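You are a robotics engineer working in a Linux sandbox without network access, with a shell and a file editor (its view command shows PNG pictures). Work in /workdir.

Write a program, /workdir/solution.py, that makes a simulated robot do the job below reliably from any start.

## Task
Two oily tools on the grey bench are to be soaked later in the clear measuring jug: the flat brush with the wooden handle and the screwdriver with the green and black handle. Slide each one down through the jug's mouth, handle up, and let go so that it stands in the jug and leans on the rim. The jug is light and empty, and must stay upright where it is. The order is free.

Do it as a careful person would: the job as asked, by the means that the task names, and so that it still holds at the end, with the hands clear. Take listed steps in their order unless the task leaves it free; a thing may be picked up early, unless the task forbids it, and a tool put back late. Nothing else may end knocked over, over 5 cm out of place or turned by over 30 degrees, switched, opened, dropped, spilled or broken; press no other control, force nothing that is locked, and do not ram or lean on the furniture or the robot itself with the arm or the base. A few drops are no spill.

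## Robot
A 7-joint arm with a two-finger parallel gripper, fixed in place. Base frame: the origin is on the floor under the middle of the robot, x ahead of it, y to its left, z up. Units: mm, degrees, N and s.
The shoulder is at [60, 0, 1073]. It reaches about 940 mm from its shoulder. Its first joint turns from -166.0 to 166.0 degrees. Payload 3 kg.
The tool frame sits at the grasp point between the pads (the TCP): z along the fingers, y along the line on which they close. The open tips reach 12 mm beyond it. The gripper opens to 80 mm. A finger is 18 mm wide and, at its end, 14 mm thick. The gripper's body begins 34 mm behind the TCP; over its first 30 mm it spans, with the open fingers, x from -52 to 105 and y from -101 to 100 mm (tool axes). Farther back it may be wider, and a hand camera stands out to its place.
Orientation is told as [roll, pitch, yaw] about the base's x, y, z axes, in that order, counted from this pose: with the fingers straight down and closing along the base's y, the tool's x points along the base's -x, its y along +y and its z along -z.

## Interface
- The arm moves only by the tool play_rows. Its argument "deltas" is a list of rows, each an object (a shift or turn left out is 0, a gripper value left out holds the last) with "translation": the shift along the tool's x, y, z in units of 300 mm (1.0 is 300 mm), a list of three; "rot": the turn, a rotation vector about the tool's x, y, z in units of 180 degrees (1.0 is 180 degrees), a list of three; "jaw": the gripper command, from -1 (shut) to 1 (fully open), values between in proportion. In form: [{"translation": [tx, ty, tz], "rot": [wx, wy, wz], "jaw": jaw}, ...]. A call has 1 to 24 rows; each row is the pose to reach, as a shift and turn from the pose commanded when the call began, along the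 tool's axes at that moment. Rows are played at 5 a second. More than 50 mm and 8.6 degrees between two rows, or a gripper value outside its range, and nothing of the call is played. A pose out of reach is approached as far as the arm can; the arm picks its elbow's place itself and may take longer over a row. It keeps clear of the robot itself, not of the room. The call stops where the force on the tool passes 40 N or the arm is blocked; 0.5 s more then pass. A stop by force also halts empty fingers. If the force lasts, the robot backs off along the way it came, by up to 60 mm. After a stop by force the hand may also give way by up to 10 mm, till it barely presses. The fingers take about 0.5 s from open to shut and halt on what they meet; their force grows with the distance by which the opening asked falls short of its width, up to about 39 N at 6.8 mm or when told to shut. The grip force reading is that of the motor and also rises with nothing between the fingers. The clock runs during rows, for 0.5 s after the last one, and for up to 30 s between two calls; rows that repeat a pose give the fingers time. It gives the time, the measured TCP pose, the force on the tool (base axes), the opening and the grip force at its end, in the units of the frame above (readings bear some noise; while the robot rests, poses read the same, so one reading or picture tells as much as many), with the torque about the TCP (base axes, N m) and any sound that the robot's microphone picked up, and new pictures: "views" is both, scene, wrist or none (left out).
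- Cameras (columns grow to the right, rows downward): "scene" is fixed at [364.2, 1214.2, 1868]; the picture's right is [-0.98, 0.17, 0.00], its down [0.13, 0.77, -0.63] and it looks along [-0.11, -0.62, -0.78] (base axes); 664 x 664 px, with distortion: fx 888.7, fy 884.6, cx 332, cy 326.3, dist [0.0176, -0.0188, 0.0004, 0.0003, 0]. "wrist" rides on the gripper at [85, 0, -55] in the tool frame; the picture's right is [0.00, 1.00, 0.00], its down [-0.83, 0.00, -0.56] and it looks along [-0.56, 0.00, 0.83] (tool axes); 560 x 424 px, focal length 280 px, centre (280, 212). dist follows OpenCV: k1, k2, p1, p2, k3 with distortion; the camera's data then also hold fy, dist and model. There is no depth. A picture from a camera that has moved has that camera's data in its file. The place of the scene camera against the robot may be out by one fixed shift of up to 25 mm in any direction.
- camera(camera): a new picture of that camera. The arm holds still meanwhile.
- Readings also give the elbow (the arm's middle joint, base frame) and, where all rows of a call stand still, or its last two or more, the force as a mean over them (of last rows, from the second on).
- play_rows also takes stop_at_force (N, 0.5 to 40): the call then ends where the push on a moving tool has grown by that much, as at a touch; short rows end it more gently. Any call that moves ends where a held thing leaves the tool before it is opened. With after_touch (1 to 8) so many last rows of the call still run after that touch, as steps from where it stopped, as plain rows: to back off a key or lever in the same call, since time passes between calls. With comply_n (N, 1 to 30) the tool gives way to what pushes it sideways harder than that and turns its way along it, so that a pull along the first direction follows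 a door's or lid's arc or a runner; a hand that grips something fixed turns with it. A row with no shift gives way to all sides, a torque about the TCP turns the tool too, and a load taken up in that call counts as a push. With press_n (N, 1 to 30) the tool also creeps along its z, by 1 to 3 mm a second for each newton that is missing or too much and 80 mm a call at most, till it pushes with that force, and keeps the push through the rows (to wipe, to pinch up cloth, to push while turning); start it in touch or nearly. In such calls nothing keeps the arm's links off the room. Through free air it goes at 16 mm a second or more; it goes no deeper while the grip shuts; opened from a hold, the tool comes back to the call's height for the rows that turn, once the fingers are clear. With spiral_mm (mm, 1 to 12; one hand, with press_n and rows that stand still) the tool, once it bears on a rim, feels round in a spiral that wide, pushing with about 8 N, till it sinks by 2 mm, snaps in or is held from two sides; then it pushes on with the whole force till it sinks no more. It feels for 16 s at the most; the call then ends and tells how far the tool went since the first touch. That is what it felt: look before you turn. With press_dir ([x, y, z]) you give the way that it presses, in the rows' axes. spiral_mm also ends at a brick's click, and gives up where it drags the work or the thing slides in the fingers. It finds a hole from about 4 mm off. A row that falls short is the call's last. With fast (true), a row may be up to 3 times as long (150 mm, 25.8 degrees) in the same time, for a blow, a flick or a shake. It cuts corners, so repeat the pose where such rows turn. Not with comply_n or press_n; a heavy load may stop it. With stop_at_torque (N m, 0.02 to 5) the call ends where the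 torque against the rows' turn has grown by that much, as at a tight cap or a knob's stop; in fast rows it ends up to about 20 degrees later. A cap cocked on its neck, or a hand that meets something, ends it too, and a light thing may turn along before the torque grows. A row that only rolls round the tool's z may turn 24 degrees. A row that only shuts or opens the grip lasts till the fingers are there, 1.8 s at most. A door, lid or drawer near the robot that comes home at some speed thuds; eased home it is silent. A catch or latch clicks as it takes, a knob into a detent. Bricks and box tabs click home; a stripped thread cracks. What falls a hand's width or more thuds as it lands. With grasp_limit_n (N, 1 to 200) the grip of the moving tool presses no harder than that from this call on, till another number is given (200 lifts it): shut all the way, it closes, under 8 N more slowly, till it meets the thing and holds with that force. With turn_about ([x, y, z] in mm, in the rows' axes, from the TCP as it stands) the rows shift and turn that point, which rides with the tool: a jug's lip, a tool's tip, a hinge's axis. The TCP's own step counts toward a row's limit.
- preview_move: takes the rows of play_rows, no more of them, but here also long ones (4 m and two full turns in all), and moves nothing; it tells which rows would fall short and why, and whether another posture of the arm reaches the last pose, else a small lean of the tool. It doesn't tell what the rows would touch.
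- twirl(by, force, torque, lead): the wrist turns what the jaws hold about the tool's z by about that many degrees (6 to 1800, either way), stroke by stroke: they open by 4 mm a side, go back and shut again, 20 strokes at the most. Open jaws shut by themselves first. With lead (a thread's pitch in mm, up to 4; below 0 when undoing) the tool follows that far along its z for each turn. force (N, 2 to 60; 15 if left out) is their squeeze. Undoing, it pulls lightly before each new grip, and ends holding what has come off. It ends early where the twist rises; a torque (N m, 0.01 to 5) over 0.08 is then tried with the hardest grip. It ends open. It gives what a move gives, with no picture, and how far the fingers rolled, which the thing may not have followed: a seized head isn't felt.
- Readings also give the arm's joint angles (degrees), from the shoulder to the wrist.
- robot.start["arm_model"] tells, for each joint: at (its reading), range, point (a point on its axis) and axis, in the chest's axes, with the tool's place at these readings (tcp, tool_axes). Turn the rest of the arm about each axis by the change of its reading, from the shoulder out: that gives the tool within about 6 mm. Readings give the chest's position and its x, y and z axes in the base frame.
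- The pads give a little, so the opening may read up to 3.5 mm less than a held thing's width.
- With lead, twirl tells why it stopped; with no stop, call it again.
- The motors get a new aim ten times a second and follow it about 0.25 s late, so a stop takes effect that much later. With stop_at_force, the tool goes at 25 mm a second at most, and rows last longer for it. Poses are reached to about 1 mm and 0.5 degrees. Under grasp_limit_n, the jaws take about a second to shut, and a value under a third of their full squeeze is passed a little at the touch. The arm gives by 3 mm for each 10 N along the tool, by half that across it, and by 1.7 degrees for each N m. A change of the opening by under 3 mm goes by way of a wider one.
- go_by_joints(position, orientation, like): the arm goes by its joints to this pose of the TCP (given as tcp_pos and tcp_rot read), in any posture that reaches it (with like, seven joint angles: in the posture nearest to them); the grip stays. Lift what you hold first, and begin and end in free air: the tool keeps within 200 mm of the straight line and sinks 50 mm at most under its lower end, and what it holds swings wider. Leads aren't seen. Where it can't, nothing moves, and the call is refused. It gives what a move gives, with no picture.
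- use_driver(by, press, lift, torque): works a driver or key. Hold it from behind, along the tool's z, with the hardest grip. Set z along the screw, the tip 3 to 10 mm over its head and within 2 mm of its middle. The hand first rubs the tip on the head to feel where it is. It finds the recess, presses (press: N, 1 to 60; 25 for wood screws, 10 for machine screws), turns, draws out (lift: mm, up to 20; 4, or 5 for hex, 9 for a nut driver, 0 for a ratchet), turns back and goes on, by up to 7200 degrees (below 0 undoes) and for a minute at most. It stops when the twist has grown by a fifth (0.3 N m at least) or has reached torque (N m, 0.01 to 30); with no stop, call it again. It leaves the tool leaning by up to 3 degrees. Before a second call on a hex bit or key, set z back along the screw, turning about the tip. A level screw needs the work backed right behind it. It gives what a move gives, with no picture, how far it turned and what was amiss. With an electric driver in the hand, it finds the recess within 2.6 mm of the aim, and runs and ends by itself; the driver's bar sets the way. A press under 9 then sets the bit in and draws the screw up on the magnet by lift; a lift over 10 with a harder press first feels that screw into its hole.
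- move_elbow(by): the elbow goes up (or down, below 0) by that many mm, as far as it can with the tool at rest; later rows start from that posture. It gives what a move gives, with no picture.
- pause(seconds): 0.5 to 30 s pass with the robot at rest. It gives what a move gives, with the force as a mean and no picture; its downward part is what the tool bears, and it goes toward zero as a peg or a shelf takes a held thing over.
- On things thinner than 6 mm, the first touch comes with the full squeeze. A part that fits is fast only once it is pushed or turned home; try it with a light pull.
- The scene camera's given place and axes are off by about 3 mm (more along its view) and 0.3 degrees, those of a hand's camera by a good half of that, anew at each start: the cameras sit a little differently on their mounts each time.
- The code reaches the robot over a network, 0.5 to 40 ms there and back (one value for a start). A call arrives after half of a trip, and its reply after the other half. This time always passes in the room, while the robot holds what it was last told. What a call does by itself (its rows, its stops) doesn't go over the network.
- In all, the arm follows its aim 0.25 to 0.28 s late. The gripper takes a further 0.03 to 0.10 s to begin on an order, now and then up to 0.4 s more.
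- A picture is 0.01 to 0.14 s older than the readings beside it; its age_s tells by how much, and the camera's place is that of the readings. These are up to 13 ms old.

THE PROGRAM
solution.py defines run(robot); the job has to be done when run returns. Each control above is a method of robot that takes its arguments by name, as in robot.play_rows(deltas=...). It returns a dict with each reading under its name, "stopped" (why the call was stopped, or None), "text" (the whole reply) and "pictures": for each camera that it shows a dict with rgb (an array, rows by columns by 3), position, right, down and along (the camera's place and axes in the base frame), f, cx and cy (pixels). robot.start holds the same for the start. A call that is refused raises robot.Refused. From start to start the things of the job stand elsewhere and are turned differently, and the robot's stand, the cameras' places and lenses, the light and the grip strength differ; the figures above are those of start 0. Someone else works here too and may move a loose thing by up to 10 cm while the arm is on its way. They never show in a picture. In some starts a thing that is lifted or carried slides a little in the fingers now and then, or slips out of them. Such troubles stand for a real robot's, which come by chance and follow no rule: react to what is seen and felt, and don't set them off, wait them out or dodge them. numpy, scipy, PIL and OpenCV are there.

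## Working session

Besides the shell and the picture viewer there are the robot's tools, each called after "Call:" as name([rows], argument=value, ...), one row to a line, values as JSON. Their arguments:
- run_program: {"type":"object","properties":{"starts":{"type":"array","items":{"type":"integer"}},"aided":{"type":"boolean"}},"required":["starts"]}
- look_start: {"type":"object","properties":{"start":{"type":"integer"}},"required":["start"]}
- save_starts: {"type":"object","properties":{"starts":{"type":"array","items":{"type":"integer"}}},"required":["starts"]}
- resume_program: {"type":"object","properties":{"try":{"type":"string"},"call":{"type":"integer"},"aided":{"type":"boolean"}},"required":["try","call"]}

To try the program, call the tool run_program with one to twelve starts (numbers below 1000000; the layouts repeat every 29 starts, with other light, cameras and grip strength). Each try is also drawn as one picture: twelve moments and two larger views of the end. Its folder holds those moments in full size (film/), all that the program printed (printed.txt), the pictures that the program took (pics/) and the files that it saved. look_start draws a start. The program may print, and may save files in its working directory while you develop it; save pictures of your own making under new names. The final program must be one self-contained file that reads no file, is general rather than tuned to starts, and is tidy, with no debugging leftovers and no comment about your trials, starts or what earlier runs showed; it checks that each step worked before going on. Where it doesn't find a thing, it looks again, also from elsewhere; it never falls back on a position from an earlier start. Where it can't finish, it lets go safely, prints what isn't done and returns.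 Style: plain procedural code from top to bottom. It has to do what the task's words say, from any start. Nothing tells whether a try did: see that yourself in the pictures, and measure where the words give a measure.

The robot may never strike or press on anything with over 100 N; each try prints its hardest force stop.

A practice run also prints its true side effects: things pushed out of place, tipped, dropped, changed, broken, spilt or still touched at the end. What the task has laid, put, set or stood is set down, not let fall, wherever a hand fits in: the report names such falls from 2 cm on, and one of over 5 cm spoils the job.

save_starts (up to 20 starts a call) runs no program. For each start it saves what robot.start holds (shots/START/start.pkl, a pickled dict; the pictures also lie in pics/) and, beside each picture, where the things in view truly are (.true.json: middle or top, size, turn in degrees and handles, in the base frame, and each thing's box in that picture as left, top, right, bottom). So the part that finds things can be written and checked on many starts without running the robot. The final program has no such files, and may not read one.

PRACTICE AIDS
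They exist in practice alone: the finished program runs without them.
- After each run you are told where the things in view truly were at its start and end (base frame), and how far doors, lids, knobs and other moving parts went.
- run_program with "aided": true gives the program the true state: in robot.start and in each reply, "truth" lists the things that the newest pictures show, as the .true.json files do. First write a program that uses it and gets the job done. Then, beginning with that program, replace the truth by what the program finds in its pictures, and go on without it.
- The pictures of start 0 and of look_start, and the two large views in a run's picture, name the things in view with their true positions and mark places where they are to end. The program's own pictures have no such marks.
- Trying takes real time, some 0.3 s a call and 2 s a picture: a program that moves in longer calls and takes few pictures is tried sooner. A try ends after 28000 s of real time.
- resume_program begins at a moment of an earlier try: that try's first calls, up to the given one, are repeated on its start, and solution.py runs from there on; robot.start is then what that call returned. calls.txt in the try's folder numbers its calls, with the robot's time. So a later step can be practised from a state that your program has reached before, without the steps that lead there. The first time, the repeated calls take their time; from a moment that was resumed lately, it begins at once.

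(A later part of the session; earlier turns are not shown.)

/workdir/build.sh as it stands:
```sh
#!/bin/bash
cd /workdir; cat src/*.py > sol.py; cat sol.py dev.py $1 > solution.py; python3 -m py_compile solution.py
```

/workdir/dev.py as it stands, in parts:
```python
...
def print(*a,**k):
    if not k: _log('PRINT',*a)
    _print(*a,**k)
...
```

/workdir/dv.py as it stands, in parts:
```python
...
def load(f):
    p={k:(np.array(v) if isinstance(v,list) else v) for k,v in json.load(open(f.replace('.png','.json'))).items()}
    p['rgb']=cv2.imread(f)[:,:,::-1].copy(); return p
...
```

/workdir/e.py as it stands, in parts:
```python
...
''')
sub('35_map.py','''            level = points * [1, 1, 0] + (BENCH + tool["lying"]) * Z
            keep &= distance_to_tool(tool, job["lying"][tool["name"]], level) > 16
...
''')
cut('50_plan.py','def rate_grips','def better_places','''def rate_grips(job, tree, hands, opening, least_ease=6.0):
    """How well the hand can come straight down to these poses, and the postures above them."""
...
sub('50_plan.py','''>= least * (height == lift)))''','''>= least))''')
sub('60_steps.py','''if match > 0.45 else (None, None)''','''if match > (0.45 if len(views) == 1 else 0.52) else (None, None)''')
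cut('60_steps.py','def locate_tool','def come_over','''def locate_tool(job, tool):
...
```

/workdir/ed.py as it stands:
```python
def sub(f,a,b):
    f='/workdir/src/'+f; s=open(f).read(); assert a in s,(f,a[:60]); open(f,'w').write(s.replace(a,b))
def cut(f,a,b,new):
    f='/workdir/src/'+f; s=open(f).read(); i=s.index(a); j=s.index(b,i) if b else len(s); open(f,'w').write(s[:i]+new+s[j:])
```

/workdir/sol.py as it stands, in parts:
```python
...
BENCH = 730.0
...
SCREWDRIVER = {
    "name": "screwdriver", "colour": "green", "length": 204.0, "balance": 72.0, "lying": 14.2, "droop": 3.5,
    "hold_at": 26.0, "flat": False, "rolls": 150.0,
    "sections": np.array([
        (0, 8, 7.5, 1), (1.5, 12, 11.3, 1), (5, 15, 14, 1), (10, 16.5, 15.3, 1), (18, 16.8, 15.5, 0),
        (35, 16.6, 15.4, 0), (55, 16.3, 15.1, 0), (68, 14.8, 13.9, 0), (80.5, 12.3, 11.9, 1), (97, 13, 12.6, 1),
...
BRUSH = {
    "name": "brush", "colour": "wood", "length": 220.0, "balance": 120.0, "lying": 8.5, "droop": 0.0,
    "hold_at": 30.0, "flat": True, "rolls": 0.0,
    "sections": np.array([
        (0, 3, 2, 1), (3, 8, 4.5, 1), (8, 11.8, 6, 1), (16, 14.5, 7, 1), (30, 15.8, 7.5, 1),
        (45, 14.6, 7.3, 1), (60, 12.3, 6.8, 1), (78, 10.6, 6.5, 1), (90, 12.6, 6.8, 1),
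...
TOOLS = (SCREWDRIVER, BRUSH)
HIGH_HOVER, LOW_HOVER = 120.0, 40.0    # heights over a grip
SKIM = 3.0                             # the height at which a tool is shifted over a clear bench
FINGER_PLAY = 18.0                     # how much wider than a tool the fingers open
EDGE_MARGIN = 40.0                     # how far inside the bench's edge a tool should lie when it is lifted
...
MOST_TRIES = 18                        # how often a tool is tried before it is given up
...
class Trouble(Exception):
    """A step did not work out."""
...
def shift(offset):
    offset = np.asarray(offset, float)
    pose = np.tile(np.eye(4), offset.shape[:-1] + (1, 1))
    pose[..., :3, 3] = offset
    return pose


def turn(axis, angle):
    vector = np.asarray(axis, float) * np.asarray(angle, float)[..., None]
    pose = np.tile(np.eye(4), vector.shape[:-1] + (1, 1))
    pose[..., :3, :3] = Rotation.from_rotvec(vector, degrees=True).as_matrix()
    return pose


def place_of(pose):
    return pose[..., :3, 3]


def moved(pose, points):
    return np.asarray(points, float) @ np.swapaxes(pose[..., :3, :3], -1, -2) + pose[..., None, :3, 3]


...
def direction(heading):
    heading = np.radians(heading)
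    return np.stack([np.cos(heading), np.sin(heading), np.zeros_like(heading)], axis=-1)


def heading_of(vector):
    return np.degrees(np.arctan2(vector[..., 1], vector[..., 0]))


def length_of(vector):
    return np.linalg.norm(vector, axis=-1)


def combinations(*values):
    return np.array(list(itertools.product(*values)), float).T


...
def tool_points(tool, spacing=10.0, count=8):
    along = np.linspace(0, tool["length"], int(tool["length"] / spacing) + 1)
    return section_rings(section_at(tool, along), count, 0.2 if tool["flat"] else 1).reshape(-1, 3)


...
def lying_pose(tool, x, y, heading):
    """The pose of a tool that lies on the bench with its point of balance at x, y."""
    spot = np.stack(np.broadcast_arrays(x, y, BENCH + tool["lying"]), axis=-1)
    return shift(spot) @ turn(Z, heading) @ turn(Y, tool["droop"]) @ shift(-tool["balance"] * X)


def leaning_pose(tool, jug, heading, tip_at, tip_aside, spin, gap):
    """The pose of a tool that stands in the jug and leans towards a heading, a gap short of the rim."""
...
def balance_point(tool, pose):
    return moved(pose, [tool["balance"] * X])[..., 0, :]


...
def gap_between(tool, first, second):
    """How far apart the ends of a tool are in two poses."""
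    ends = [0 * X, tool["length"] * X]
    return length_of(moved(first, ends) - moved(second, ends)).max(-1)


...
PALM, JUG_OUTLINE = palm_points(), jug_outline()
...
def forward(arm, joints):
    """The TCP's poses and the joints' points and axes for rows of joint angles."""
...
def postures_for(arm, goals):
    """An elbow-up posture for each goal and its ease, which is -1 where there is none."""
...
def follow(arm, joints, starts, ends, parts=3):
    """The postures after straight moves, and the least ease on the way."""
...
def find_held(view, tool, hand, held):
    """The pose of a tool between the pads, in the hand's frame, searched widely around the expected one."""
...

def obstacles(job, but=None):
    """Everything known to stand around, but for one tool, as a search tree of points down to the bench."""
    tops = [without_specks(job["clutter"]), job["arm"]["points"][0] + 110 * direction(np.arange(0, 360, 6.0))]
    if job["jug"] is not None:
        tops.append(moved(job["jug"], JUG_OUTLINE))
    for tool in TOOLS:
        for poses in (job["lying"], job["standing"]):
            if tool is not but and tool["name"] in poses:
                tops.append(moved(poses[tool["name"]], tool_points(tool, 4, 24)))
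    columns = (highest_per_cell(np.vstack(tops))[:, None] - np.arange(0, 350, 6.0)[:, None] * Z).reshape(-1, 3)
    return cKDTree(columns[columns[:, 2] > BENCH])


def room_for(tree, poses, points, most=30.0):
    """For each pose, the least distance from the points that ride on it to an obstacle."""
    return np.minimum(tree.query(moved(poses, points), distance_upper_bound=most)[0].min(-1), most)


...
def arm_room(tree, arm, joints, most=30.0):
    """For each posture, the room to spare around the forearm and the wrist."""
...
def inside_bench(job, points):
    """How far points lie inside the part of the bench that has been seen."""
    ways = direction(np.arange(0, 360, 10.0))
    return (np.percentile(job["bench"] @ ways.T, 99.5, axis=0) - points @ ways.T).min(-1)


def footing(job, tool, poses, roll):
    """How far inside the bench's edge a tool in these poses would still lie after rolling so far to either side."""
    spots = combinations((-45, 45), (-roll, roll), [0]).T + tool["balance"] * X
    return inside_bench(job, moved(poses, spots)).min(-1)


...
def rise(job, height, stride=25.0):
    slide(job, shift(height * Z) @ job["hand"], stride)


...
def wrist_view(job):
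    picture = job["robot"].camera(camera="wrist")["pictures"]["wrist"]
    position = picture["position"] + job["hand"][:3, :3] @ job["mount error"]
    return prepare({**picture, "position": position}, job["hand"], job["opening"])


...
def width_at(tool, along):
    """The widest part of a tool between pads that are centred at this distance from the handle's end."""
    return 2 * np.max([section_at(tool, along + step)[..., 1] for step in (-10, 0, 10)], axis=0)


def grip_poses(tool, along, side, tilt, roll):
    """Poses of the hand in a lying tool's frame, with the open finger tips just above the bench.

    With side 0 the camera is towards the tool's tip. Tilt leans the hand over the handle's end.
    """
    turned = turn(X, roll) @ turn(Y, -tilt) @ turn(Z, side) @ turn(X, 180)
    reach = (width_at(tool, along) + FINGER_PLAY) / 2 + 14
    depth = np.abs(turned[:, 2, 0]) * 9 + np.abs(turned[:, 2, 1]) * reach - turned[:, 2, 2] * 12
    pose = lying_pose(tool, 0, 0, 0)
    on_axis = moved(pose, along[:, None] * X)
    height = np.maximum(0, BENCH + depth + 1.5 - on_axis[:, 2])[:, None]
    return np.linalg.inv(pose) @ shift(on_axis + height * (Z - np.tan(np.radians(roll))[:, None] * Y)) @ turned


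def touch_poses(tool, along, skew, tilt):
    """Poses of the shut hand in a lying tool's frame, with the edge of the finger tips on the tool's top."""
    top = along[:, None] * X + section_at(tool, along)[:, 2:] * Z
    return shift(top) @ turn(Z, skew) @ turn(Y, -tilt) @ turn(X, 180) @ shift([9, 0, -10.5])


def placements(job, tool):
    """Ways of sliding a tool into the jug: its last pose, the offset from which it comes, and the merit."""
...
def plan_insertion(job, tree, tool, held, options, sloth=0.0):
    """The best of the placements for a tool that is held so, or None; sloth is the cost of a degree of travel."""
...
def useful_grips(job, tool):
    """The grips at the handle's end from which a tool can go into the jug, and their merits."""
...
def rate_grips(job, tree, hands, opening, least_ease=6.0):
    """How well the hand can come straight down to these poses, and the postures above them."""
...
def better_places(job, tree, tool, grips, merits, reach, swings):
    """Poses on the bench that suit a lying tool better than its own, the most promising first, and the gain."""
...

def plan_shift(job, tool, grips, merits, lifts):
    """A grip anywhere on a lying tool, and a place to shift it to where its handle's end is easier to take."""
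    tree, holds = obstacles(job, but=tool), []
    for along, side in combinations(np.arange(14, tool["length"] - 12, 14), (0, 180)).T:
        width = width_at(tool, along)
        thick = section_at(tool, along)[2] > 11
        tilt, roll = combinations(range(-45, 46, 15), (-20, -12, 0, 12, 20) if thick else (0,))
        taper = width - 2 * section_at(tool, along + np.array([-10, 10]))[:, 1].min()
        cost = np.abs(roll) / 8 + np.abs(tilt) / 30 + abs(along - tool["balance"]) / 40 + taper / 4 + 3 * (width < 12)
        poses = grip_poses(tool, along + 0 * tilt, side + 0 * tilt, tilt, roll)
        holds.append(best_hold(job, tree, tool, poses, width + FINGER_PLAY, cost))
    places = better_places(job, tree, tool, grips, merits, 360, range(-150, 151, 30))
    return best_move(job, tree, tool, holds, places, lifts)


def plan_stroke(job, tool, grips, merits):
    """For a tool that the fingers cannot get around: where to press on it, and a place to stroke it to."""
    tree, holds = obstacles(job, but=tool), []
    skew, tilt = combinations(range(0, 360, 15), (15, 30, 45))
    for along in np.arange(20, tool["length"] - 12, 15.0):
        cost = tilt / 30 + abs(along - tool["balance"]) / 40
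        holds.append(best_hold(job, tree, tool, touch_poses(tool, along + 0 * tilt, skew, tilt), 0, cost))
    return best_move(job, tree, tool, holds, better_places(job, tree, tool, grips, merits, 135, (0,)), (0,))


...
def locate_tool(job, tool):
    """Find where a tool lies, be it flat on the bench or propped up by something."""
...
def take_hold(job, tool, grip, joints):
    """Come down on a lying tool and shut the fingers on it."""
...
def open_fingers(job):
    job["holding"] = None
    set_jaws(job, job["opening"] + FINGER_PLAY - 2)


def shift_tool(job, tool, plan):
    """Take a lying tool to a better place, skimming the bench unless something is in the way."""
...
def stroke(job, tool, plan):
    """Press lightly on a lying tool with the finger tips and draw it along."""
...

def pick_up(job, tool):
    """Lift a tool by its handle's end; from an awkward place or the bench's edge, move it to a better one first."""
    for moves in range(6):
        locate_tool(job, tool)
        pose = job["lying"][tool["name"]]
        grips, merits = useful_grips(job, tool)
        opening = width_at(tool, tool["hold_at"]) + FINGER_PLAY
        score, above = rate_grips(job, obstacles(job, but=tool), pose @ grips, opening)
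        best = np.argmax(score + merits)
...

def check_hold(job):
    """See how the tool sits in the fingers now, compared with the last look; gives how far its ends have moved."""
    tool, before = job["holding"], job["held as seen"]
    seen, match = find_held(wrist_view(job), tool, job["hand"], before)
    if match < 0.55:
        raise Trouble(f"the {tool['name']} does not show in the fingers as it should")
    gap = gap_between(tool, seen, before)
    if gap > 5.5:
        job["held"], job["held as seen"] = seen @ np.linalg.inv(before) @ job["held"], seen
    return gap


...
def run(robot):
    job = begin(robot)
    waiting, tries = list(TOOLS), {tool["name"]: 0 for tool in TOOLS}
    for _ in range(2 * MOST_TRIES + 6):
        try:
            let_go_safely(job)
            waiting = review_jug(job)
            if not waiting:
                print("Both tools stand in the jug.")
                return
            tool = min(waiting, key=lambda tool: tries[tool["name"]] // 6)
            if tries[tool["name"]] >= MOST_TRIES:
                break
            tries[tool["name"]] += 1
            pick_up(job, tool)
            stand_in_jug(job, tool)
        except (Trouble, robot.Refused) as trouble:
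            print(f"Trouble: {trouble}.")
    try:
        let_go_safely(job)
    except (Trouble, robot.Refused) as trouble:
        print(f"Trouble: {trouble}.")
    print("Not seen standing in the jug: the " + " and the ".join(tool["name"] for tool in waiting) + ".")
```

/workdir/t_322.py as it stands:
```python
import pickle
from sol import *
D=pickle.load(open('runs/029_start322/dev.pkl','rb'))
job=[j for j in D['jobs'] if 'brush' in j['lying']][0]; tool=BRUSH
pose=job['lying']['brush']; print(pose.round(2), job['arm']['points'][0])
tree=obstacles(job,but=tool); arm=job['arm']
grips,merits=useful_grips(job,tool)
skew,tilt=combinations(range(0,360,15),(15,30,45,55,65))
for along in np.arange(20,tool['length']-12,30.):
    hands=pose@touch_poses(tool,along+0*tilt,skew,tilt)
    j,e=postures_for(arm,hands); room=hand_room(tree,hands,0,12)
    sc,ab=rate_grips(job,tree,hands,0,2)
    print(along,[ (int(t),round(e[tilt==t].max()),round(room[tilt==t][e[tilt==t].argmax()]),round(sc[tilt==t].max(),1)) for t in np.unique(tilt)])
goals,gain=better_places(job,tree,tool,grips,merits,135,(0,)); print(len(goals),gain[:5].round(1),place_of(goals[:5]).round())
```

```bash
cd /workdir && cat >> t_322.py <<'E'
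for along in (20,50,80,110,140):
    hands=pose@touch_poses(tool,along+0*tilt,skew,tilt)
    j,e=postures_for(arm,hands); k=np.flatnonzero(e>2)
    ab,ea=follow(arm,j[k],hands[k],shift(HIGH_HOVER*Z)@hands[k],2)
    ar=arm_room(tree,arm,j[k]); h,p,a=forward(arm,j[k])
    for i,kk in enumerate(k): 
        if tilt[kk]<50: print(along,skew[kk],tilt[kk],'ease %.0f above %.0f armroom %.0f'%(e[kk],ea[i],ar[i]),j[kk].round(),p[i,3].round(),p[i,5].round())
print(job['standing'], job['jug'][:3,3], job['clutter'][:,2].max())
c=job['clutter']; print(c[c[:,2]>800].round()[:40])
E
python3 t_322.py | tail -80 | cut -c1-200
```

```text
110.0 [(15, -1, 12, np.float64(-inf)), (30, -1, 12, np.float64(-inf)), (45, 16, 12, np.float64(-inf)), (55, 13, 7, np.float64(-inf)), (65, 13, -7, np.float64(-inf))]
140.0 [(15, -1, 12, np.float64(-inf)), (30, -1, 12, np.float64(-inf)), (45, 14, 12, np.float64(-inf)), (55, 12, 8, np.float64(-inf)), (65, 8, -7, np.float64(-inf))]
170.0 [(15, -1, 12, np.float64(-inf)), (30, -1, 12, np.float64(-inf)), (45, 10, 12, np.float64(-inf)), (55, 9, 8, np.float64(5.2)), (65, 8, -6, np.float64(-inf))]
200.0 [(15, -1, 12, np.float64(-inf)), (30, -1, 12, np.float64(-inf)), (45, -1, 12, np.float64(-inf)), (55, -1, 7, np.float64(-inf)), (65, -1, -7, np.float64(-inf))]
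10 [95.  91.4 87.8 85.2 84.3] [[796.  27. 738.]
 [841.  27. 738.]
 [841. -18. 738.]
 [841. -63. 738.]
 [841.  72. 738.]]
20 240.0 45.0 ease 17 above 28 armroom -39 [  10.   82.  -14.   44.  -38.   23. -108.] [ 383.   39. 1040.] [744.  53. 887.]
20 255.0 45.0 ease 19 above 29 armroom -51 [  10.   80.  -15.   51.  -24.    8. -131.] [ 384.   34. 1047.] [731.  27. 865.]
20 270.0 30.0 ease 12 above 26 armroom -39 [   0.   85.    8.   36.  -13.   30. -173.] [ 382.   11. 1019.] [754.  33. 895.]
20 270.0 45.0 ease 18 above 29 armroom -61 [  -1.   81.    4.   52.  -25.    3. -159.] [ 385.    0. 1044.] [726.  11. 848.]
20 285.0 30.0 ease 5 above 18 armroom -41 [  -5.   88.   22.   31.  -17.   33. -194.] [ 379.    3. 1005.] [756.  19. 896.]
20 285.0 45.0 ease 12 above 22 armroom -62 [ -16.   87.   34.   49.  -39.    9. -184.] [ 380.  -43. 1023.] [727.  -5. 844.]
50 240.0 45.0 ease 16 above 27 armroom -29 [  12.   83.  -13.   41.  -38.   26. -106.] [ 380.   49. 1032.] [744.  82. 888.]
50 255.0 45.0 ease 18 above 28 armroom -45 [  12.   81.  -16.   49.  -26.   10. -128.] [ 382.   45. 1045.] [733.  53. 868.]
50 270.0 30.0 ease 6 above 26 armroom -41 [   3.   87.    5.   32.  -11.   31. -171.] [ 379.   26. 1009.] [754.  60. 895.]
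50 270.0 45.0 ease 18 above 29 armroom -62 [   3.   81.    0.   51.  -23.    4. -156.] [ 385.   18. 1042.] [726.  37. 849.]
50 285.0 45.0 ease 13 above 23 armroom -60 [ -12.   86.   30.   49.  -38.    8. -181.] [ 382.  -26. 1024.] [728.  20. 844.]
80 240.0 45.0 ease 12 above 26 armroom -19 [  14.   86.  -12.   36.  -38.   30. -106.] [ 376.   59. 1016.] [743. 112. 888.]
80 255.0 45.0 ease 17 above 28 armroom -36 [  13.   82.  -15.   47.  -28.   13. -124.] [ 380.   55. 1038.] [734.  80. 870.]
80 270.0 45.0 ease 17 above 28 armroom -58 [   7.   82.   -2.   49.  -21.    5. -154.] [ 383.   34. 1037.] [727.  64. 849.]
80 285.0 45.0 ease 13 above 24 armroom -72 [  -8.   86.   27.   47.  -35.    8. -179.] [ 382.   -7. 1022.] [728.  47. 843.]
110 255.0 45.0 ease 16 above 27 armroom -23 [  15.   83.  -14.   43.  -30.   16. -122.] [ 377.   63. 1029.] [735. 107. 873.]
110 270.0 45.0 ease 16 above 27 armroom -43 [  10.   83.   -5.   47.  -20.    6. -151.] [ 380.   48. 1031.] [727.  90. 852.]
110 285.0 45.0 ease 13 above 24 armroom -67 [  -4.   86.   23.   45.  -32.    8. -178.] [ 382.   12. 1019.] [728.  75. 844.]
110 300.0 45.0 ease 3 above 10 armroom -70 [ -13.   94.   49.   42.  -39.   18. -206.] [378.  -7. 999.] [734.  64. 850.]
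140 255.0 45.0 ease 12 above 25 armroom -8 [  16.   87.  -13.   37.  -30.   20. -122.] [ 373.   71. 1012.] [735. 137. 874.]
140 270.0 45.0 ease 14 above 26 armroom -27 [  12.   85.   -6.   42.  -20.    9. -149.] [ 376.   61. 1020.] [728. 117. 853.]
140 285.0 45.0 ease 12 above 24 armroom -47 [   1.   87.   20.   42.  -27.    9. -177.] [ 379.   33. 1011.] [728. 104. 844.]
140 300.0 45.0 ease 3 above 12 armroom -60 [  -8.   94.   46.   38.  -35.   18. -206.] [377.  17. 994.] [734.  94. 850.]
{'screwdriver': array([[-3.37668120e-01,  7.56872475e-01, -5.59575104e-01,
         5.89942975e+02],
       [-3.58788037e-01, -6.53106441e-01, -6.66875641e-01,
         3.81827640e+01],
       [-8.70201922e-01, -2.44137907e-02,  4.92090014e-01,
         9.10082491e+02],
       [ 0.00000000e+00,  0.00000000e+00,  0.00000000e+00,
         1.00000000e+00]])} [548.8  -5.9 730. ] 814.0
[[ 456. -354.  805.]
 [ 459. -354.  805.]
 [ 463. -354.  805.]
 [ 450. -348.  805.]
 [ 454. -352.  805.]
 [ 461. -349.  808.]
 [ 463. -348.  808.]
 [ 468. -349.  805.]
 [ 450. -346.  805.]
 [ 457. -345.  805.]
 [ 462. -344.  808.]
 [ 467. -344.  808.]
 [ 468. -346.  805.]
 [ 445. -338.  805.]
 [ 451. -341.  805.]
 [ 457. -340.  808.]
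 [ 462. -338.  808.]
 [ 466. -338.  808.]
 [ 468. -340.  805.]
 [ 451. -333.  808.]
 [ 455. -333.  808.]
 [ 458. -333.  808.]
 [ 463. -336.  808.]
 [ 447. -331.  805.]
 [ 451. -330.  808.]
 [ 457. -332.  811.]
 [ 459. -332.  811.]
 [ 465. -332.  808.]
 [ 546. -328.  808.]
 [ 548. -328.  808.]
 [ 553. -328.  808.]
 [ 559. -328.  808.]
 [ 564. -328.  805.]
 [ 452. -324.  805.]
 [ 454. -325.  805.]
 [ 461. -324.  808.]
 [ 467. -323.  808.]
 [ 471. -327.  808.]
 [ 473. -326.  808.]
 [ 544. -324.  811.]]
```

```bash
cd /workdir && cat > x_txt.py <<'E'

def experiment(robot):
    print(robot.start.get('text','')[:700])
E
./build.sh x_txt.py
```

```text
(no output)
```

Call:
resume_program(try="runs/028_start314", call=95)

```text
start 314: the program ran to its end; ended at 171 s after 0 calls; force stops 1, the hardest at 40 N; side effects: chip brush is still touched; picture: runs/030_start314/film.png
truly, at the start (base frame, mm): chip brush middle [925.0, 86.0, 738.0], turned 55.0 degrees; measuring jug middle [651.0, 42.0, 802.0], turned -117.0 degrees; cross screwdriver middle [360.0, -257.0, 745.0], turned -121.0 degrees; aluminium blank middle [473.0, -335.0, 771.0], turned -135.0 degrees; aluminium blank middle [533.0, -275.0, 771.0], turned -135.0 degrees
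truly, at the end (base frame, mm): chip brush middle [921.0, 45.0, 739.0], turned 58.0 degrees; measuring jug middle [651.0, 42.0, 802.0], turned -117.0 degrees; cross screwdriver middle [661.0, 56.0, 824.0], turned -180.0 degrees; milled heart middle [736.0, -108.0, 743.0], turned -131.0 degrees; parts tray middle [690.0, -153.0, 739.0], turned -134.0 degrees; milled heart middle [690.0, -155.0, 743.0], turned -138.0 degrees; aluminium blank middle [533.0, -275.0, 771.0], turned -135.0 degrees
truly, parts that move: light switch turns from 0 (shut) to 60 (open) degrees: 60 at the start, 60 to 60 on the way, 60 at the end; main switch turns from 0 (shut) to 90 (open) degrees: 90 at the start, 90 to 90 on the way, 90 at the end; vice switch turns from 0 (shut) to 60 (open) degrees: 0 at the start, 0 to 0 on the way, 0 at the end; program switch turns from 0 (shut) to 60 (open) degrees: 0 at the start, 0 to 0 on the way, 0 at the end; table button slides from 0 (shut) to 4 (open) mm: -0 at the start, -0 to -0 on the way, -0 at the end
time: 171.1
tcp_pos: [873.1, -31.8, 759.6]
tcp_rot: [0.5, 30.2, -110.0]
force: [-1.4, 0.3, 4.2]
mean force: [-0.3, 0.04, 4.64]
ft_torque: [0.01, 0.02, -0.01]
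width: 0.0
finger_force: 32.4
joint angles: [-5.7, 78.7, -4.7, 40.0, 40.0, 59.7, 83.6]
elbow: [384.3, -37.5, 1053.5]
joints allow a turn about the tool's z of: [30.0, -300.0]
chest position: [-0.1, -0.1, 1073.1]
chest axes: [[1.0, 0.0, 0.0001], [0.0, 1.0, 0.0], [-0.0001, 0.0, 1.0]]
stops so far: 1, the hardest at 40 N
```

Call:
resume_program(try="runs/028_start314", call=94)

```text
start 314: the program ran to its end; ended at 169 s after 0 calls; force stops 1, the hardest at 40 N; side effects: chip brush is still touched; picture: runs/031_start314/film.png
truly, at the start (base frame, mm): chip brush middle [925.0, 86.0, 738.0], turned 55.0 degrees; measuring jug middle [651.0, 42.0, 802.0], turned -117.0 degrees; cross screwdriver middle [360.0, -257.0, 745.0], turned -121.0 degrees; aluminium blank middle [473.0, -335.0, 771.0], turned -135.0 degrees; aluminium blank middle [533.0, -275.0, 771.0], turned -135.0 degrees
truly, at the end (base frame, mm): chip brush middle [925.0, 86.0, 738.0], turned 55.0 degrees; measuring jug middle [651.0, 42.0, 802.0], turned -117.0 degrees; cross screwdriver middle [661.0, 56.0, 824.0], turned -180.0 degrees; milled heart middle [736.0, -108.0, 743.0], turned -131.0 degrees; parts tray middle [690.0, -153.0, 739.0], turned -134.0 degrees; milled heart middle [690.0, -155.0, 743.0], turned -138.0 degrees; aluminium blank middle [533.0, -275.0, 771.0], turned -135.0 degrees
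truly, parts that move: light switch turns from 0 (shut) to 60 (open) degrees: 60 at the start, 60 to 60 on the way, 60 at the end; main switch turns from 0 (shut) to 90 (open) degrees: 90 at the start, 90 to 90 on the way, 90 at the end; vice switch turns from 0 (shut) to 60 (open) degrees: 0 at the start, 0 to 0 on the way, 0 at the end; program switch turns from 0 (shut) to 60 (open) degrees: 0 at the start, 0 to 0 on the way, 0 at the end; table button slides from 0 (shut) to 4 (open) mm: -0 at the start, -0 to -0 on the way, -0 at the end
time: 168.6
tcp_pos: [872.1, 12.9, 759.9]
tcp_rot: [0.4, 30.1, -110.1]
force: [-1.3, -0.2, 0.2]
ft_torque: [-0.01, -0.03, 0.02]
width: 0.1
finger_force: 32.7
joint angles: [-2.0, 75.5, -4.5, 46.1, 41.0, 55.8, 84.5]
elbow: [385.2, -18.7, 1072.6]
joints allow a turn about the tool's z of: [30.0, -310.0]
chest position: [0.0, -0.1, 1073.1]
chest axes: [[1.0, 0.0, 0.0], [0.0, 1.0, 0.0], [0.0, 0.0, 1.0]]
stops so far: 1, the hardest at 40 N
stopped in row 5: the force on the tool changed by as much as was asked; the commanded pose now lies on the row's line, as far along as the tool got
```

Call:
resume_program(try="runs/028_start314", call=49)

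```text
start 314: the program ran to its end; ended at 90 s after 0 calls; force stops 0; side effects: none; picture: runs/032_start314/film.png
truly, at the start (base frame, mm): chip brush middle [925.0, 86.0, 738.0], turned 55.0 degrees; measuring jug middle [651.0, 42.0, 802.0], turned -117.0 degrees; cross screwdriver middle [360.0, -257.0, 745.0], turned -121.0 degrees; aluminium blank middle [473.0, -335.0, 771.0], turned -135.0 degrees; aluminium blank middle [533.0, -275.0, 771.0], turned -135.0 degrees
truly, at the end (base frame, mm): chip brush middle [925.0, 86.0, 738.0], turned 55.0 degrees; measuring jug middle [651.0, 42.0, 802.0], turned -117.0 degrees; cross screwdriver middle [376.0, -308.0, 745.0], turned -91.0 degrees; aluminium blank middle [473.0, -335.0, 771.0], turned -135.0 degrees; aluminium blank middle [533.0, -275.0, 771.0], turned -135.0 degrees; blank rack middle [520.0, -322.0, 741.0], turned -135.0 degrees; aluminium blank middle [568.0, -310.0, 771.0], turned -135.0 degrees; milled heart middle [690.0, -155.0, 743.0], turned -138.0 degrees; main switch middle [455.0, -537.0, 795.0], turned to 90.0 degrees (shut 0.0, open 90.0); parts tray middle [690.0, -153.0, 739.0], turned -134.0 degrees; program switch middle [303.0, -586.0, 782.0], turned to 0.0 degrees (shut 0.0, open 60.0); milled heart middle [736.0, -108.0, 743.0], turned -131.0 degrees; table button middle [253.0, -637.0, 775.0], slid to -0.0 (shut 0.0, open 4.0)
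truly, parts that move: light switch turns from 0 (shut) to 60 (open) degrees: 60 at the start, 60 to 60 on the way, 60 at the end; main switch turns from 0 (shut) to 90 (open) degrees: 90 at the start, 90 to 90 on the way, 90 at the end; vice switch turns from 0 (shut) to 60 (open) degrees: 0 at the start, 0 to 0 on the way, 0 at the end; program switch turns from 0 (shut) to 60 (open) degrees: 0 at the start, 0 to 0 on the way, 0 at the end; table button slides from 0 (shut) to 4 (open) mm: -0 at the start, -0 to -0 on the way, -0 at the end
time: 90.1
tcp_pos: [378.3, -230.3, 746.0]
tcp_rot: [-0.1, 39.9, 88.5]
force: [-1.1, 0.0, -0.2]
mean force: [-0.12, -0.31, 0.17]
ft_torque: [0.01, 0.01, -0.01]
width: 50.8
finger_force: 0.0
joint angles: [-6.4, 26.1, -20.8, 146.7, -105.5, 28.5, -9.1]
elbow: [264.3, -50.5, 1322.5]
joints allow a turn about the tool's z of: [130.0, -280.0]
chest position: [0.0, -0.1, 1073.1]
chest axes: [[1.0, 0.0, 0.0], [0.0, 1.0, 0.0], [0.0, 0.0, 1.0]]
```

Call:
resume_program(try="runs/028_start314", call=64)

```text
start 314: the program ran to its end; ended at 118 s after 0 calls; force stops 1, the hardest at 40 N; side effects: screwdriver is still touched; picture: runs/033_start314/film.png
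truly, at the start (base frame, mm): chip brush middle [925.0, 86.0, 738.0], turned 55.0 degrees; measuring jug middle [651.0, 42.0, 802.0], turned -117.0 degrees; cross screwdriver middle [360.0, -257.0, 745.0], turned -121.0 degrees; aluminium blank middle [473.0, -335.0, 771.0], turned -135.0 degrees; aluminium blank middle [533.0, -275.0, 771.0], turned -135.0 degrees
truly, at the end (base frame, mm): chip brush middle [925.0, 86.0, 738.0], turned 55.0 degrees; measuring jug middle [651.0, 42.0, 802.0], turned -117.0 degrees; cross screwdriver middle [668.0, 53.0, 830.0], turned 180.0 degrees; milled heart middle [736.0, -108.0, 743.0], turned -131.0 degrees; milled heart middle [690.0, -155.0, 743.0], turned -138.0 degrees; parts tray middle [690.0, -153.0, 739.0], turned -134.0 degrees; aluminium blank middle [533.0, -275.0, 771.0], turned -135.0 degrees; aluminium blank middle [568.0, -310.0, 771.0], turned -135.0 degrees; blank rack middle [520.0, -322.0, 741.0], turned -135.0 degrees
truly, parts that move: program switch turns from 0 (shut) to 60 (open) degrees: 0 at the start, 0 to 0 on the way, 0 at the end; table button slides from 0 (shut) to 4 (open) mm: -0 at the start, -0 to -0 on the way, -0 at the end
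time: 117.6
tcp_pos: [702.5, 53.2, 899.8]
tcp_rot: [0.2, -23.7, -0.2]
force: [-1.1, 0.0, -0.3]
ft_torque: [-0.01, 0.0, 0.02]
width: 32.4
finger_force: 42.2
joint angles: [6.2, 23.5, -1.9, 123.2, -6.0, 9.7, 10.5]
elbow: [260.2, 18.3, 1329.6]
joints allow a turn about the tool's z of: [160.0, -260.0]
chest position: [0.0, -0.1, 1073.1]
chest axes: [[1.0, 0.0, 0.0], [0.0, 1.0, 0.0], [0.0, 0.0, 1.0]]
stops so far: 1, the hardest at 40 N
stopped in row 14: the force on the tool changed by as much as was asked; the commanded pose now lies on the row's line, as far along as the tool got
```

Call:
resume_program(try="runs/028_start314", call=63)

```text
start 314: the program ran to its end; ended at 114 s after 0 calls; force stops 1, the hardest at 40 N; side effects: screwdriver is still touched; picture: runs/034_start314/film.png
truly, at the start (base frame, mm): chip brush middle [925.0, 86.0, 738.0], turned 55.0 degrees; measuring jug middle [651.0, 42.0, 802.0], turned -117.0 degrees; cross screwdriver middle [360.0, -257.0, 745.0], turned -121.0 degrees; aluminium blank middle [473.0, -335.0, 771.0], turned -135.0 degrees; aluminium blank middle [533.0, -275.0, 771.0], turned -135.0 degrees
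truly, at the end (base frame, mm): chip brush middle [925.0, 86.0, 738.0], turned 55.0 degrees; measuring jug middle [651.0, 42.0, 802.0], turned -117.0 degrees; cross screwdriver middle [671.0, 57.0, 841.0], turned 179.0 degrees; milled heart middle [736.0, -108.0, 743.0], turned -131.0 degrees; milled heart middle [690.0, -155.0, 743.0], turned -138.0 degrees; parts tray middle [690.0, -153.0, 739.0], turned -134.0 degrees; aluminium blank middle [533.0, -275.0, 771.0], turned -135.0 degrees; aluminium blank middle [568.0, -310.0, 771.0], turned -135.0 degrees
truly, parts that move: program switch turns from 0 (shut) to 60 (open) degrees: 0 at the start, 0 to 0 on the way, 0 at the end; table button slides from 0 (shut) to 4 (open) mm: -0 at the start, -0 to -0 on the way, -0 at the end
time: 114.2
tcp_pos: [705.7, 56.3, 910.3]
tcp_rot: [0.2, -23.8, -0.2]
force: [-1.1, 0.0, -1.1]
mean force: [-0.12, -0.3, -0.68]
ft_torque: [0.01, -0.01, -0.01]
width: 32.2
finger_force: 41.9
joint angles: [6.5, 22.6, -1.9, 122.6, -5.9, 11.1, 10.7]
elbow: [257.3, 21.5, 1332.5]
joints allow a turn about the tool's z of: [160.0, -260.0]
chest position: [0.0, -0.1, 1073.1]
chest axes: [[1.0, 0.0, 0.0], [0.0, 1.0, 0.0], [0.0, 0.0, 1.0]]
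stops so far: 1, the hardest at 40 N
```

Call:
resume_program(try="runs/028_start314", call=50)

```text
start 314: the program ran to its end; ended at 91 s after 0 calls; force stops 1, the hardest at 40 N; side effects: screwdriver is still touched; picture: runs/035_start314/film.png
truly, at the start (base frame, mm): chip brush middle [925.0, 86.0, 738.0], turned 55.0 degrees; measuring jug middle [651.0, 42.0, 802.0], turned -117.0 degrees; cross screwdriver middle [360.0, -257.0, 745.0], turned -121.0 degrees; aluminium blank middle [473.0, -335.0, 771.0], turned -135.0 degrees; aluminium blank middle [533.0, -275.0, 771.0], turned -135.0 degrees
truly, at the end (base frame, mm): chip brush middle [925.0, 86.0, 738.0], turned 55.0 degrees; measuring jug middle [651.0, 42.0, 802.0], turned -117.0 degrees; cross screwdriver middle [376.0, -308.0, 745.0], turned -92.0 degrees; aluminium blank middle [473.0, -335.0, 771.0], turned -135.0 degrees; aluminium blank middle [533.0, -275.0, 771.0], turned -135.0 degrees; blank rack middle [520.0, -322.0, 741.0], turned -135.0 degrees; aluminium blank middle [568.0, -310.0, 771.0], turned -135.0 degrees; milled heart middle [690.0, -155.0, 743.0], turned -138.0 degrees; main switch middle [455.0, -537.0, 795.0], turned to 90.0 degrees (shut 0.0, open 90.0); parts tray middle [690.0, -153.0, 739.0], turned -134.0 degrees; program switch middle [303.0, -586.0, 782.0], turned to 0.0 degrees (shut 0.0, open 60.0); milled heart middle [736.0, -108.0, 743.0], turned -131.0 degrees; table button middle [253.0, -637.0, 775.0], slid to -0.0 (shut 0.0, open 4.0)
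truly, parts that move: program switch turns from 0 (shut) to 60 (open) degrees: 0 at the start, 0 to 0 on the way, 0 at the end; table button slides from 0 (shut) to 4 (open) mm: -0 at the start, -0 to -0 on the way, -0 at the end; main switch turns from 0 (shut) to 90 (open) degrees: 90 at the start, 90 to 90 on the way, 90 at the end
time: 90.8
tcp_pos: [378.3, -230.1, 745.3]
tcp_rot: [-0.1, 39.8, 88.5]
force: [-1.9, 0.5, 1.3]
mean force: [-0.64, 0.22, 2.74]
ft_torque: [0.07, 0.06, -0.02]
width: 32.3
finger_force: 41.9
joint angles: [-6.5, 26.2, -20.7, 146.6, -105.5, 28.4, -9.1]
elbow: [264.3, -51.5, 1321.5]
joints allow a turn about the tool's z of: [130.0, -280.0]
chest position: [-0.1, -0.1, 1073.1]
chest axes: [[1.0, 0.0, 0.0001], [0.0, 1.0, 0.0], [-0.0001, 0.0, 1.0]]
stops so far: 1, the hardest at 40 N
stopped in row 1: the force on the tool passed its limit at 40 N (the readings are from after the stop); the commanded pose is now the measured one
```

```bash
cd /workdir && rm -rf src_bak_028 && cp -r src src_bak_028 && python3 - <<'E'
from ed import *
sub('00_head.py','''"hold_at": 26.0, "flat": False, "rolls": 150.0,''','''"hold_at": 26.0, "tips_over_bench": 2.8, "flat": False, "rolls": 150.0,''')
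sub('00_head.py','''"hold_at": 30.0, "flat": True, "rolls": 0.0,''','''"hold_at": 30.0, "tips_over_bench": 1.6, "flat": True, "rolls": 0.0,''')
sub('50_plan.py','''BENCH + depth + 1.5 - on_axis[:, 2])''','''BENCH + depth + tool["tips_over_bench"] - on_axis[:, 2])''')
sub('35_map.py','''def obstacles(job, but=None):
    """Everything known to stand around, but for one tool, as a search tree of points down to the bench."""
''','''def obstacles(job, but=None, jug_in_use=False):
    """Everything known to stand around, but for one tool, as a search tree of points down to the bench.

    With jug_in_use, the space over the jug in which a handle may come to stand counts too.
    """
''')
sub('35_map.py','''        tops.append(moved(job["jug"], JUG_OUTLINE))
''','''        tops.append(moved(job["jug"], JUG_OUTLINE))
    if jug_in_use:
        tops.append(place_of(job["jug"]) + 200 * Z + 75 * direction(np.arange(0, 360, 6.0)))
''')
cut('50_plan.py','def plan_shift(','    for along, side in combinations','''def plan_shift(job, tool, places, lifts):
    """A grip anywhere on a lying tool, and one of the places to shift it to."""
    tree, holds = obstacles(job, but=tool), []
''')
sub('50_plan.py','''    places = better_places(job, tree, tool, grips, merits, 360, range(-150, 151, 30))
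''','')
sub('50_plan.py','''def plan_stroke(job, tool, grips, merits):
    """For a tool that the fingers cannot get around: where to press on it, and a place to stroke it to."""''','''def plan_stroke(job, tool, places):
    """For a tool that the fingers cannot get around: where to press on it, and one of the places to stroke it to."""''')
sub('50_plan.py','''combinations(range(0, 360, 15), (15, 30, 45))''','''combinations(range(0, 360, 15), (15, 30, 45, 55))''')
sub('50_plan.py','''holds, better_places(job, tree, tool, grips, merits, 135, (0,)), (0,))''','''holds, places, (0,))''')
cut('60_steps.py','def pick_up(','def check_hold(','''def make_ready(job, tool, for_later=False):
    """Move a tool away from an awkward place or the bench's edge; gives the grip for it and the posture above.

    For later, it must also be within reach once the other tool stands in the jug.
    """
    opening = width_at(tool, tool["hold_at"]) + FINGER_PLAY
    for moves in range(6):
        locate_tool(job, tool)
        pose, tree = job["lying"][tool["name"]], obstacles(job, but=tool, jug_in_use=for_later)
        grips, merits = useful_grips(job, tool)
        score, above = rate_grips(job, tree, pose @ grips, opening)
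        best = np.argmax(score + merits)
        possible = np.isfinite(score[best])
        good = merits[best] > merits.max() - 6 and footing(job, tool, pose, tool["rolls"]) > EDGE_MARGIN
        if possible and (good or moves > 1):
            return grips[best], above[best]
        places = better_places(job, tree, tool, grips, merits, 360, range(-150, 151, 30))
        plan = plan_shift(job, tool, places, (SKIM,) if possible else (SKIM, 110, 220))
        if plan:
            shift_tool(job, tool, plan)
            continue
        if possible:
            return grips[best], above[best]
        plan = plan_stroke(job, tool, better_places(job, tree, tool, grips, merits, 135, (0,)))
        if plan is None:
            break
        stroke(job, tool, plan)
    raise Trouble(f"the handle of the {tool['name']} cannot be reached")


def pick_up(job, tool):
    """Lift a tool by its handle's end."""
    take_hold(job, tool, *make_ready(job, tool))
    job["held as seen"], match = find_held(wrist_view(job), tool, job["hand"], job["held"])
    if match < 0.5 or gap_between(tool, job["held as seen"], job["held"]) > 20:
        open_fingers(job)
        raise Trouble(f"the {tool['name']} is not held by its handle's end")
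    rise(job, HIGH_HOVER, 10)


''')
sub('60_steps.py','''    waiting, tries = list(TOOLS), {tool["name"]: 0 for tool in TOOLS}
    for _ in range(2 * MOST_TRIES + 6):''','''    waiting, tries, early_tries = list(TOOLS), {tool["name"]: 0 for tool in TOOLS}, 5
    for _ in range(2 * MOST_TRIES + 12):''')
sub('60_steps.py','''                return
            tool = min(waiting''','''                return
            if early_tries and len(waiting) > 1:
                early_tries -= 1
                make_ready(job, waiting[1], for_later=True)
                early_tries = 0
            tool = min(waiting''')
E
sed -i 's/_wrap(.plan_.+_n,lambda r,t,job,tool,\*a/&/' dev.py && ./build.sh && sed -n '/^def plan_shift/,$p' src/50_plan.py && sed -n '/^def run/,$p' src/60_steps.py && awk 'length>120' sol.py
```

```text
def plan_shift(job, tool, places, lifts):
    """A grip anywhere on a lying tool, and one of the places to shift it to."""
    tree, holds = obstacles(job, but=tool), []
    for along, side in combinations(np.arange(14, tool["length"] - 12, 14), (0, 180)).T:
        width = width_at(tool, along)
        thick = section_at(tool, along)[2] > 11
        tilt, roll = combinations(range(-45, 46, 15), (-20, -12, 0, 12, 20) if thick else (0,))
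        taper = width - 2 * section_at(tool, along + np.array([-10, 10]))[:, 1].min()
        cost = np.abs(roll) / 8 + np.abs(tilt) / 30 + abs(along - tool["balance"]) / 40 + taper / 4 + 3 * (width < 12)
        poses = grip_poses(tool, along + 0 * tilt, side + 0 * tilt, tilt, roll)
        holds.append(best_hold(job, tree, tool, poses, width + FINGER_PLAY, cost))
    return best_move(job, tree, tool, holds, places, lifts)


def plan_stroke(job, tool, places):
    """For a tool that the fingers cannot get around: where to press on it, and one of the places to stroke it to."""
    tree, holds = obstacles(job, but=tool), []
    skew, tilt = combinations(range(0, 360, 15), (15, 30, 45, 55))
    for along in np.arange(20, tool["length"] - 12, 15.0):
        cost = tilt / 30 + abs(along - tool["balance"]) / 40
        holds.append(best_hold(job, tree, tool, touch_poses(tool, along + 0 * tilt, skew, tilt), 0, cost))
    return best_move(job, tree, tool, holds, places, (0,))
def run(robot):
    job = begin(robot)
    waiting, tries, early_tries = list(TOOLS), {tool["name"]: 0 for tool in TOOLS}, 5
    for _ in range(2 * MOST_TRIES + 12):
        try:
            let_go_safely(job)
            waiting = review_jug(job)
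            if not waiting:
                print("Both tools stand in the jug.")
                return
            if early_tries and len(waiting) > 1:
                early_tries -= 1
                make_ready(job, waiting[1], for_later=True)
                early_tries = 0
            tool = min(waiting, key=lambda tool: tries[tool["name"]] // 6)
            if tries[tool["name"]] >= MOST_TRIES:
                break
            tries[tool["name"]] += 1
            pick_up(job, tool)
            stand_in_jug(job, tool)
        except (Trouble, robot.Refused) as trouble:
            print(f"Trouble: {trouble}.")
    try:
        let_go_safely(job)
    except (Trouble, robot.Refused) as trouble:
        print(f"Trouble: {trouble}.")
    print("Not seen standing in the jug: the " + " and the ".join(tool["name"] for tool in waiting) + ".")
```

```bash
cd /workdir && ls shots | wc -l && ls shots/3/ shots/3/pics 2>/dev/null; python3 - <<'E'
import json,glob,numpy as np,re,pickle
rows={}
for f in glob.glob('shots/*/pics/*scene.true.json'):
    s=int(f.split('/')[1]); T=json.load(open(f)); T=T if isinstance(T,list) else T.get('things',T)
    d={t['name']:t for t in T}
    if all(k in d for k in ('chip brush','measuring jug','cross screwdriver')): rows[s]=d
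print(len(rows))
for L in (3,12,24):
    for s in sorted(rows):
        if s%29==L:
            d=rows[s]; print(L,s,[(d[k]['centre'][:2],d[k]['yaw']) for k in ('chip brush','measuring jug','cross screwdriver')])
for k in ('chip brush','cross screwdriver','measuring jug'):
    r=np.array([np.hypot(d[k]['centre'][0]-60,d[k]['centre'][1]) for d in rows.values()]); print(k,np.percentile(r,[0,10,25,50,75,90,97,100]).round())
E
```

```text
100
shots/3/:
pics
start.pkl

shots/3/pics:
000_scene.json
000_scene.png
000_scene.true.json
000_wrist.json
000_wrist.png
000_wrist.true.json
100
3 3 [([928.0, 140.0], 91.0), ([550.0, -21.0], -82.0), ([380.0, -166.0], 176.0)]
3 32 [([928.0, 140.0], 91.0), ([550.0, -21.0], -82.0), ([380.0, -166.0], 176.0)]
3 61 [([928.0, 140.0], 91.0), ([550.0, -21.0], -82.0), ([380.0, -166.0], 176.0)]
3 90 [([928.0, 140.0], 91.0), ([550.0, -21.0], -82.0), ([380.0, -166.0], 176.0)]
12 12 [([906.0, 162.0], 145.0), ([734.0, 39.0], 45.0), ([518.0, 30.0], 45.0)]
12 41 [([906.0, 162.0], 145.0), ([734.0, 39.0], 45.0), ([518.0, 30.0], 45.0)]
12 70 [([906.0, 162.0], 145.0), ([734.0, 39.0], 45.0), ([518.0, 30.0], 45.0)]
12 99 [([906.0, 162.0], 145.0), ([734.0, 39.0], 45.0), ([518.0, 30.0], 45.0)]
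24 24 [([925.0, 86.0], 55.0), ([651.0, 42.0], -117.0), ([360.0, -257.0], -121.0)]
24 53 [([925.0, 86.0], 55.0), ([651.0, 42.0], -117.0), ([360.0, -257.0], -121.0)]
24 82 [([925.0, 86.0], 55.0), ([651.0, 42.0], -117.0), ([360.0, -257.0], -121.0)]
chip brush [354. 413. 756. 821. 861. 870. 879. 879.]
cross screwdriver [272. 322. 352. 417. 496. 807. 850. 850.]
measuring jug [444. 453. 500. 567. 630. 676. 879. 879.]
```

```bash
cd /workdir && nproc && cat > t_mc.py <<'E'
import pickle,sys,glob,os
os.environ['OMP_NUM_THREADS']='1'
from multiprocessing import Pool
import sol
from sol import *
dirs=sorted(glob.glob('runs/02[126]_*'))
def tele(kind):
    def f(job,tool,plan):
        job['lying'][tool['name']]=plan['goal']; job['ev'].append(kind+tool['name'][0]+str(int(plan['lift'])))
    return f
sol.locate_tool=lambda job,tool:None; sol.shift_tool=tele('shift-'); sol.stroke=tele('stroke-')
def scene(seed):
    rng=np.random.default_rng(seed); d=dirs[seed%len(dirs)]
    job=dict(pickle.load(open(d+'/dev.pkl','rb'))['jobs'][-1]); job.update({'jug':None,'lying':{},'standing':{},'holding':None,'failed grips':[],'ev':[]})
    sh=job['arm']['points'][0]*[1,1,0]
    while True:
        p=sh+rng.uniform(440,700)*direction(rng.uniform(-40,80))+BENCH*Z; jug=shift(p)@turn(Z,rng.uniform(0,360))
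        if inside_bench(job,p)>80 and room_for(obstacles(job),jug,JUG_OUTLINE*[1,1,0.05],40)>25: break
    job['jug']=jug
    for tool in (BRUSH,SCREWDRIVER):
        far=rng.random()<(0.7 if tool is BRUSH else 0.25); tree=obstacles(job)
        for n in range(5000):
            p=sh+(rng.uniform(740,885) if far and n<3000 else rng.uniform(300,740))*direction(rng.uniform(-60,90)); pose=lying_pose(tool,p[0],p[1],rng.uniform(0,360))
            if inside_bench(job,moved(pose,[0*X,tool['length']*X])).min()>20 and room_for(tree,pose,tool_points(tool),40)>20: break
        job['lying'][tool['name']]=pose
    return job
def one(seed):
    job=scene(seed); sh=job['arm']['points'][0]
    info=' '.join('%s r%.0f a%.0f h%.0f'%(n[0],length_of((p-sh)[:2]),heading_of(p-sh),h) for n,p,h in [('jug',place_of(job['jug']),0)]+[(t['name'],balance_point(t,job['lying'][t['name']]),heading_of(job['lying'][t['name']][:3,0])) for t in TOOLS])
    try: make_ready(job,BRUSH,for_later=True)
    except Trouble as e: job['ev'].append('[early: %s]'%e)
    job['ev'].append('|')
    try:
        for tool in TOOLS:
            grip,_=make_ready(job,tool); del job['lying'][tool['name']]
            plan=plan_insertion(job,obstacles(job),tool,np.linalg.inv(grip),placements(job,tool))
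            if plan is None: raise Trouble('no insertion')
            h=np.array([heading_of(-plan['pose'][:3,0])])
            job['standing'][tool['name']]=leaning_pose(tool,job['jug'],h,0*h-41,0*h,0*h,0.)[0] if tool is SCREWDRIVER else plan['pose']
        ok=True
    except Trouble as e: job['ev'].append('[%s]'%e); ok=False
    line='%d %s %s :: %s'%(seed,'ok' if ok else 'FAIL',info,' '.join(job['ev'])); print(line,flush=True)
    return ok
if __name__=='__main__':
    seeds=range(int(sys.argv[1]),int(sys.argv[2])) if len(sys.argv)==3 and sys.argv[1]!='l' else list(map(int,sys.argv[2:]))
    R=Pool(2).map(one,seeds,1); print(sum(R),'of',len(R))
E
time timeout 560 python3 t_mc.py 0 70 > /tmp/mc1.txt; grep -c ok /tmp/mc1.txt; grep -E "FAIL|early| of " /tmp/mc1.txt; head -20 /tmp/mc1.txt
```

```text
2
64
1 FAIL j r655 a9 h0 s r759 a16 h-77 b r867 a11 h99 :: [early: the handle of the brush cannot be reached] | shift-s3 [the handle of the brush cannot be reached]
23 ok j r699 a14 h0 s r337 a-14 h58 b r860 a6 h90 :: stroke-b0 [early: the handle of the brush cannot be reached] | shift-s3 stroke-b0 shift-b3
39 FAIL j r692 a16 h0 s r856 a-11 h-158 b r861 a11 h114 :: [early: the handle of the brush cannot be reached] | shift-s110 shift-s3 [the handle of the brush cannot be reached]
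54 FAIL j r682 a17 h0 s r428 a-2 h-107 b r873 a2 h108 :: stroke-b0 [early: the handle of the brush cannot be reached] | shift-s3 [the handle of the brush cannot be reached]
57 FAIL j r618 a16 h0 s r753 a47 h-163 b r854 a12 h-48 :: [early: the handle of the brush cannot be reached] | shift-s3 [the handle of the brush cannot be reached]
64 FAIL j r660 a7 h0 s r493 a8 h-70 b r832 a5 h-89 :: [early: the handle of the brush cannot be reached] | shift-s3 [the handle of the brush cannot be reached]
1 FAIL j r655 a9 h0 s r759 a16 h-77 b r867 a11 h99 :: [early: the handle of the brush cannot be reached] | shift-s3 [the handle of the brush cannot be reached]
0 ok j r444 a58 h0 s r586 a43 h140 b r745 a49 h63 :: shift-b3 | shift-s3
2 ok j r573 a67 h0 s r386 a-34 h65 b r868 a42 h-54 :: stroke-b0 shift-b3 | shift-s3
3 ok j r470 a7 h0 s r771 a22 h-106 b r825 a11 h-82 :: stroke-b0 shift-b3 | shift-s3
4 ok j r637 a65 h0 s r759 a38 h-90 b r499 a43 h-98 :: shift-b3 | shift-s3 shift-s3
5 ok j r649 a57 h0 s r398 a36 h39 b r786 a60 h-177 :: stroke-b0 shift-b220 shift-b110 | shift-s3
6 ok j r522 a54 h0 s r866 a46 h161 b r426 a44 h166 :: shift-b3 | shift-s3
7 ok j r506 a13 h0 s r459 a30 h21 b r815 a10 h-30 :: shift-b3 | shift-s3
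8 ok j r554 a5 h0 s r359 a-11 h35 b r766 a-1 h142 :: shift-b3 | shift-s3
9 ok j r642 a46 h0 s r339 a-4 h-142 b r439 a46 h108 :: | shift-s3
10 ok j r479 a22 h0 s r464 a35 h41 b r862 a4 h-16 :: shift-b3 | shift-s3
11 ok j r602 a4 h0 s r436 a-12 h32 b r820 a13 h127 :: shift-b3 shift-b220 | shift-s3 shift-b3
12 ok j r487 a2 h0 s r330 a-28 h68 b r740 a21 h38 :: shift-b3 | shift-s3
13 ok j r630 a17 h0 s r631 a-1 h65 b r847 a8 h-113 :: shift-b110 | shift-b3
14 ok j r589 a16 h0 s r320 a-24 h28 b r786 a14 h142 :: shift-b3 | shift-s3
15 ok j r627 a1 h0 s r575 a-8 h9 b r471 a-25 h-168 :: shift-b3 | shift-s3
16 ok j r649 a-18 h0 s r639 a2 h-115 b r821 a1 h50 :: shift-b3 | shift-s3
17 ok j r444 a-10 h0 s r577 a12 h-125 b r822 a8 h-29 :: | shift-s3
18 ok j r472 a-2 h0 s r736 a3 h-37 b r689 a21 h32 :: shift-b3 | shift-s3
19 ok j r456 a-3 h0 s r321 a-47 h-86 b r708 a5 h147 :: shift-b3 | shift-s3
real	9m20.015s
user	0m0.280s
sys	0m0.051s
```

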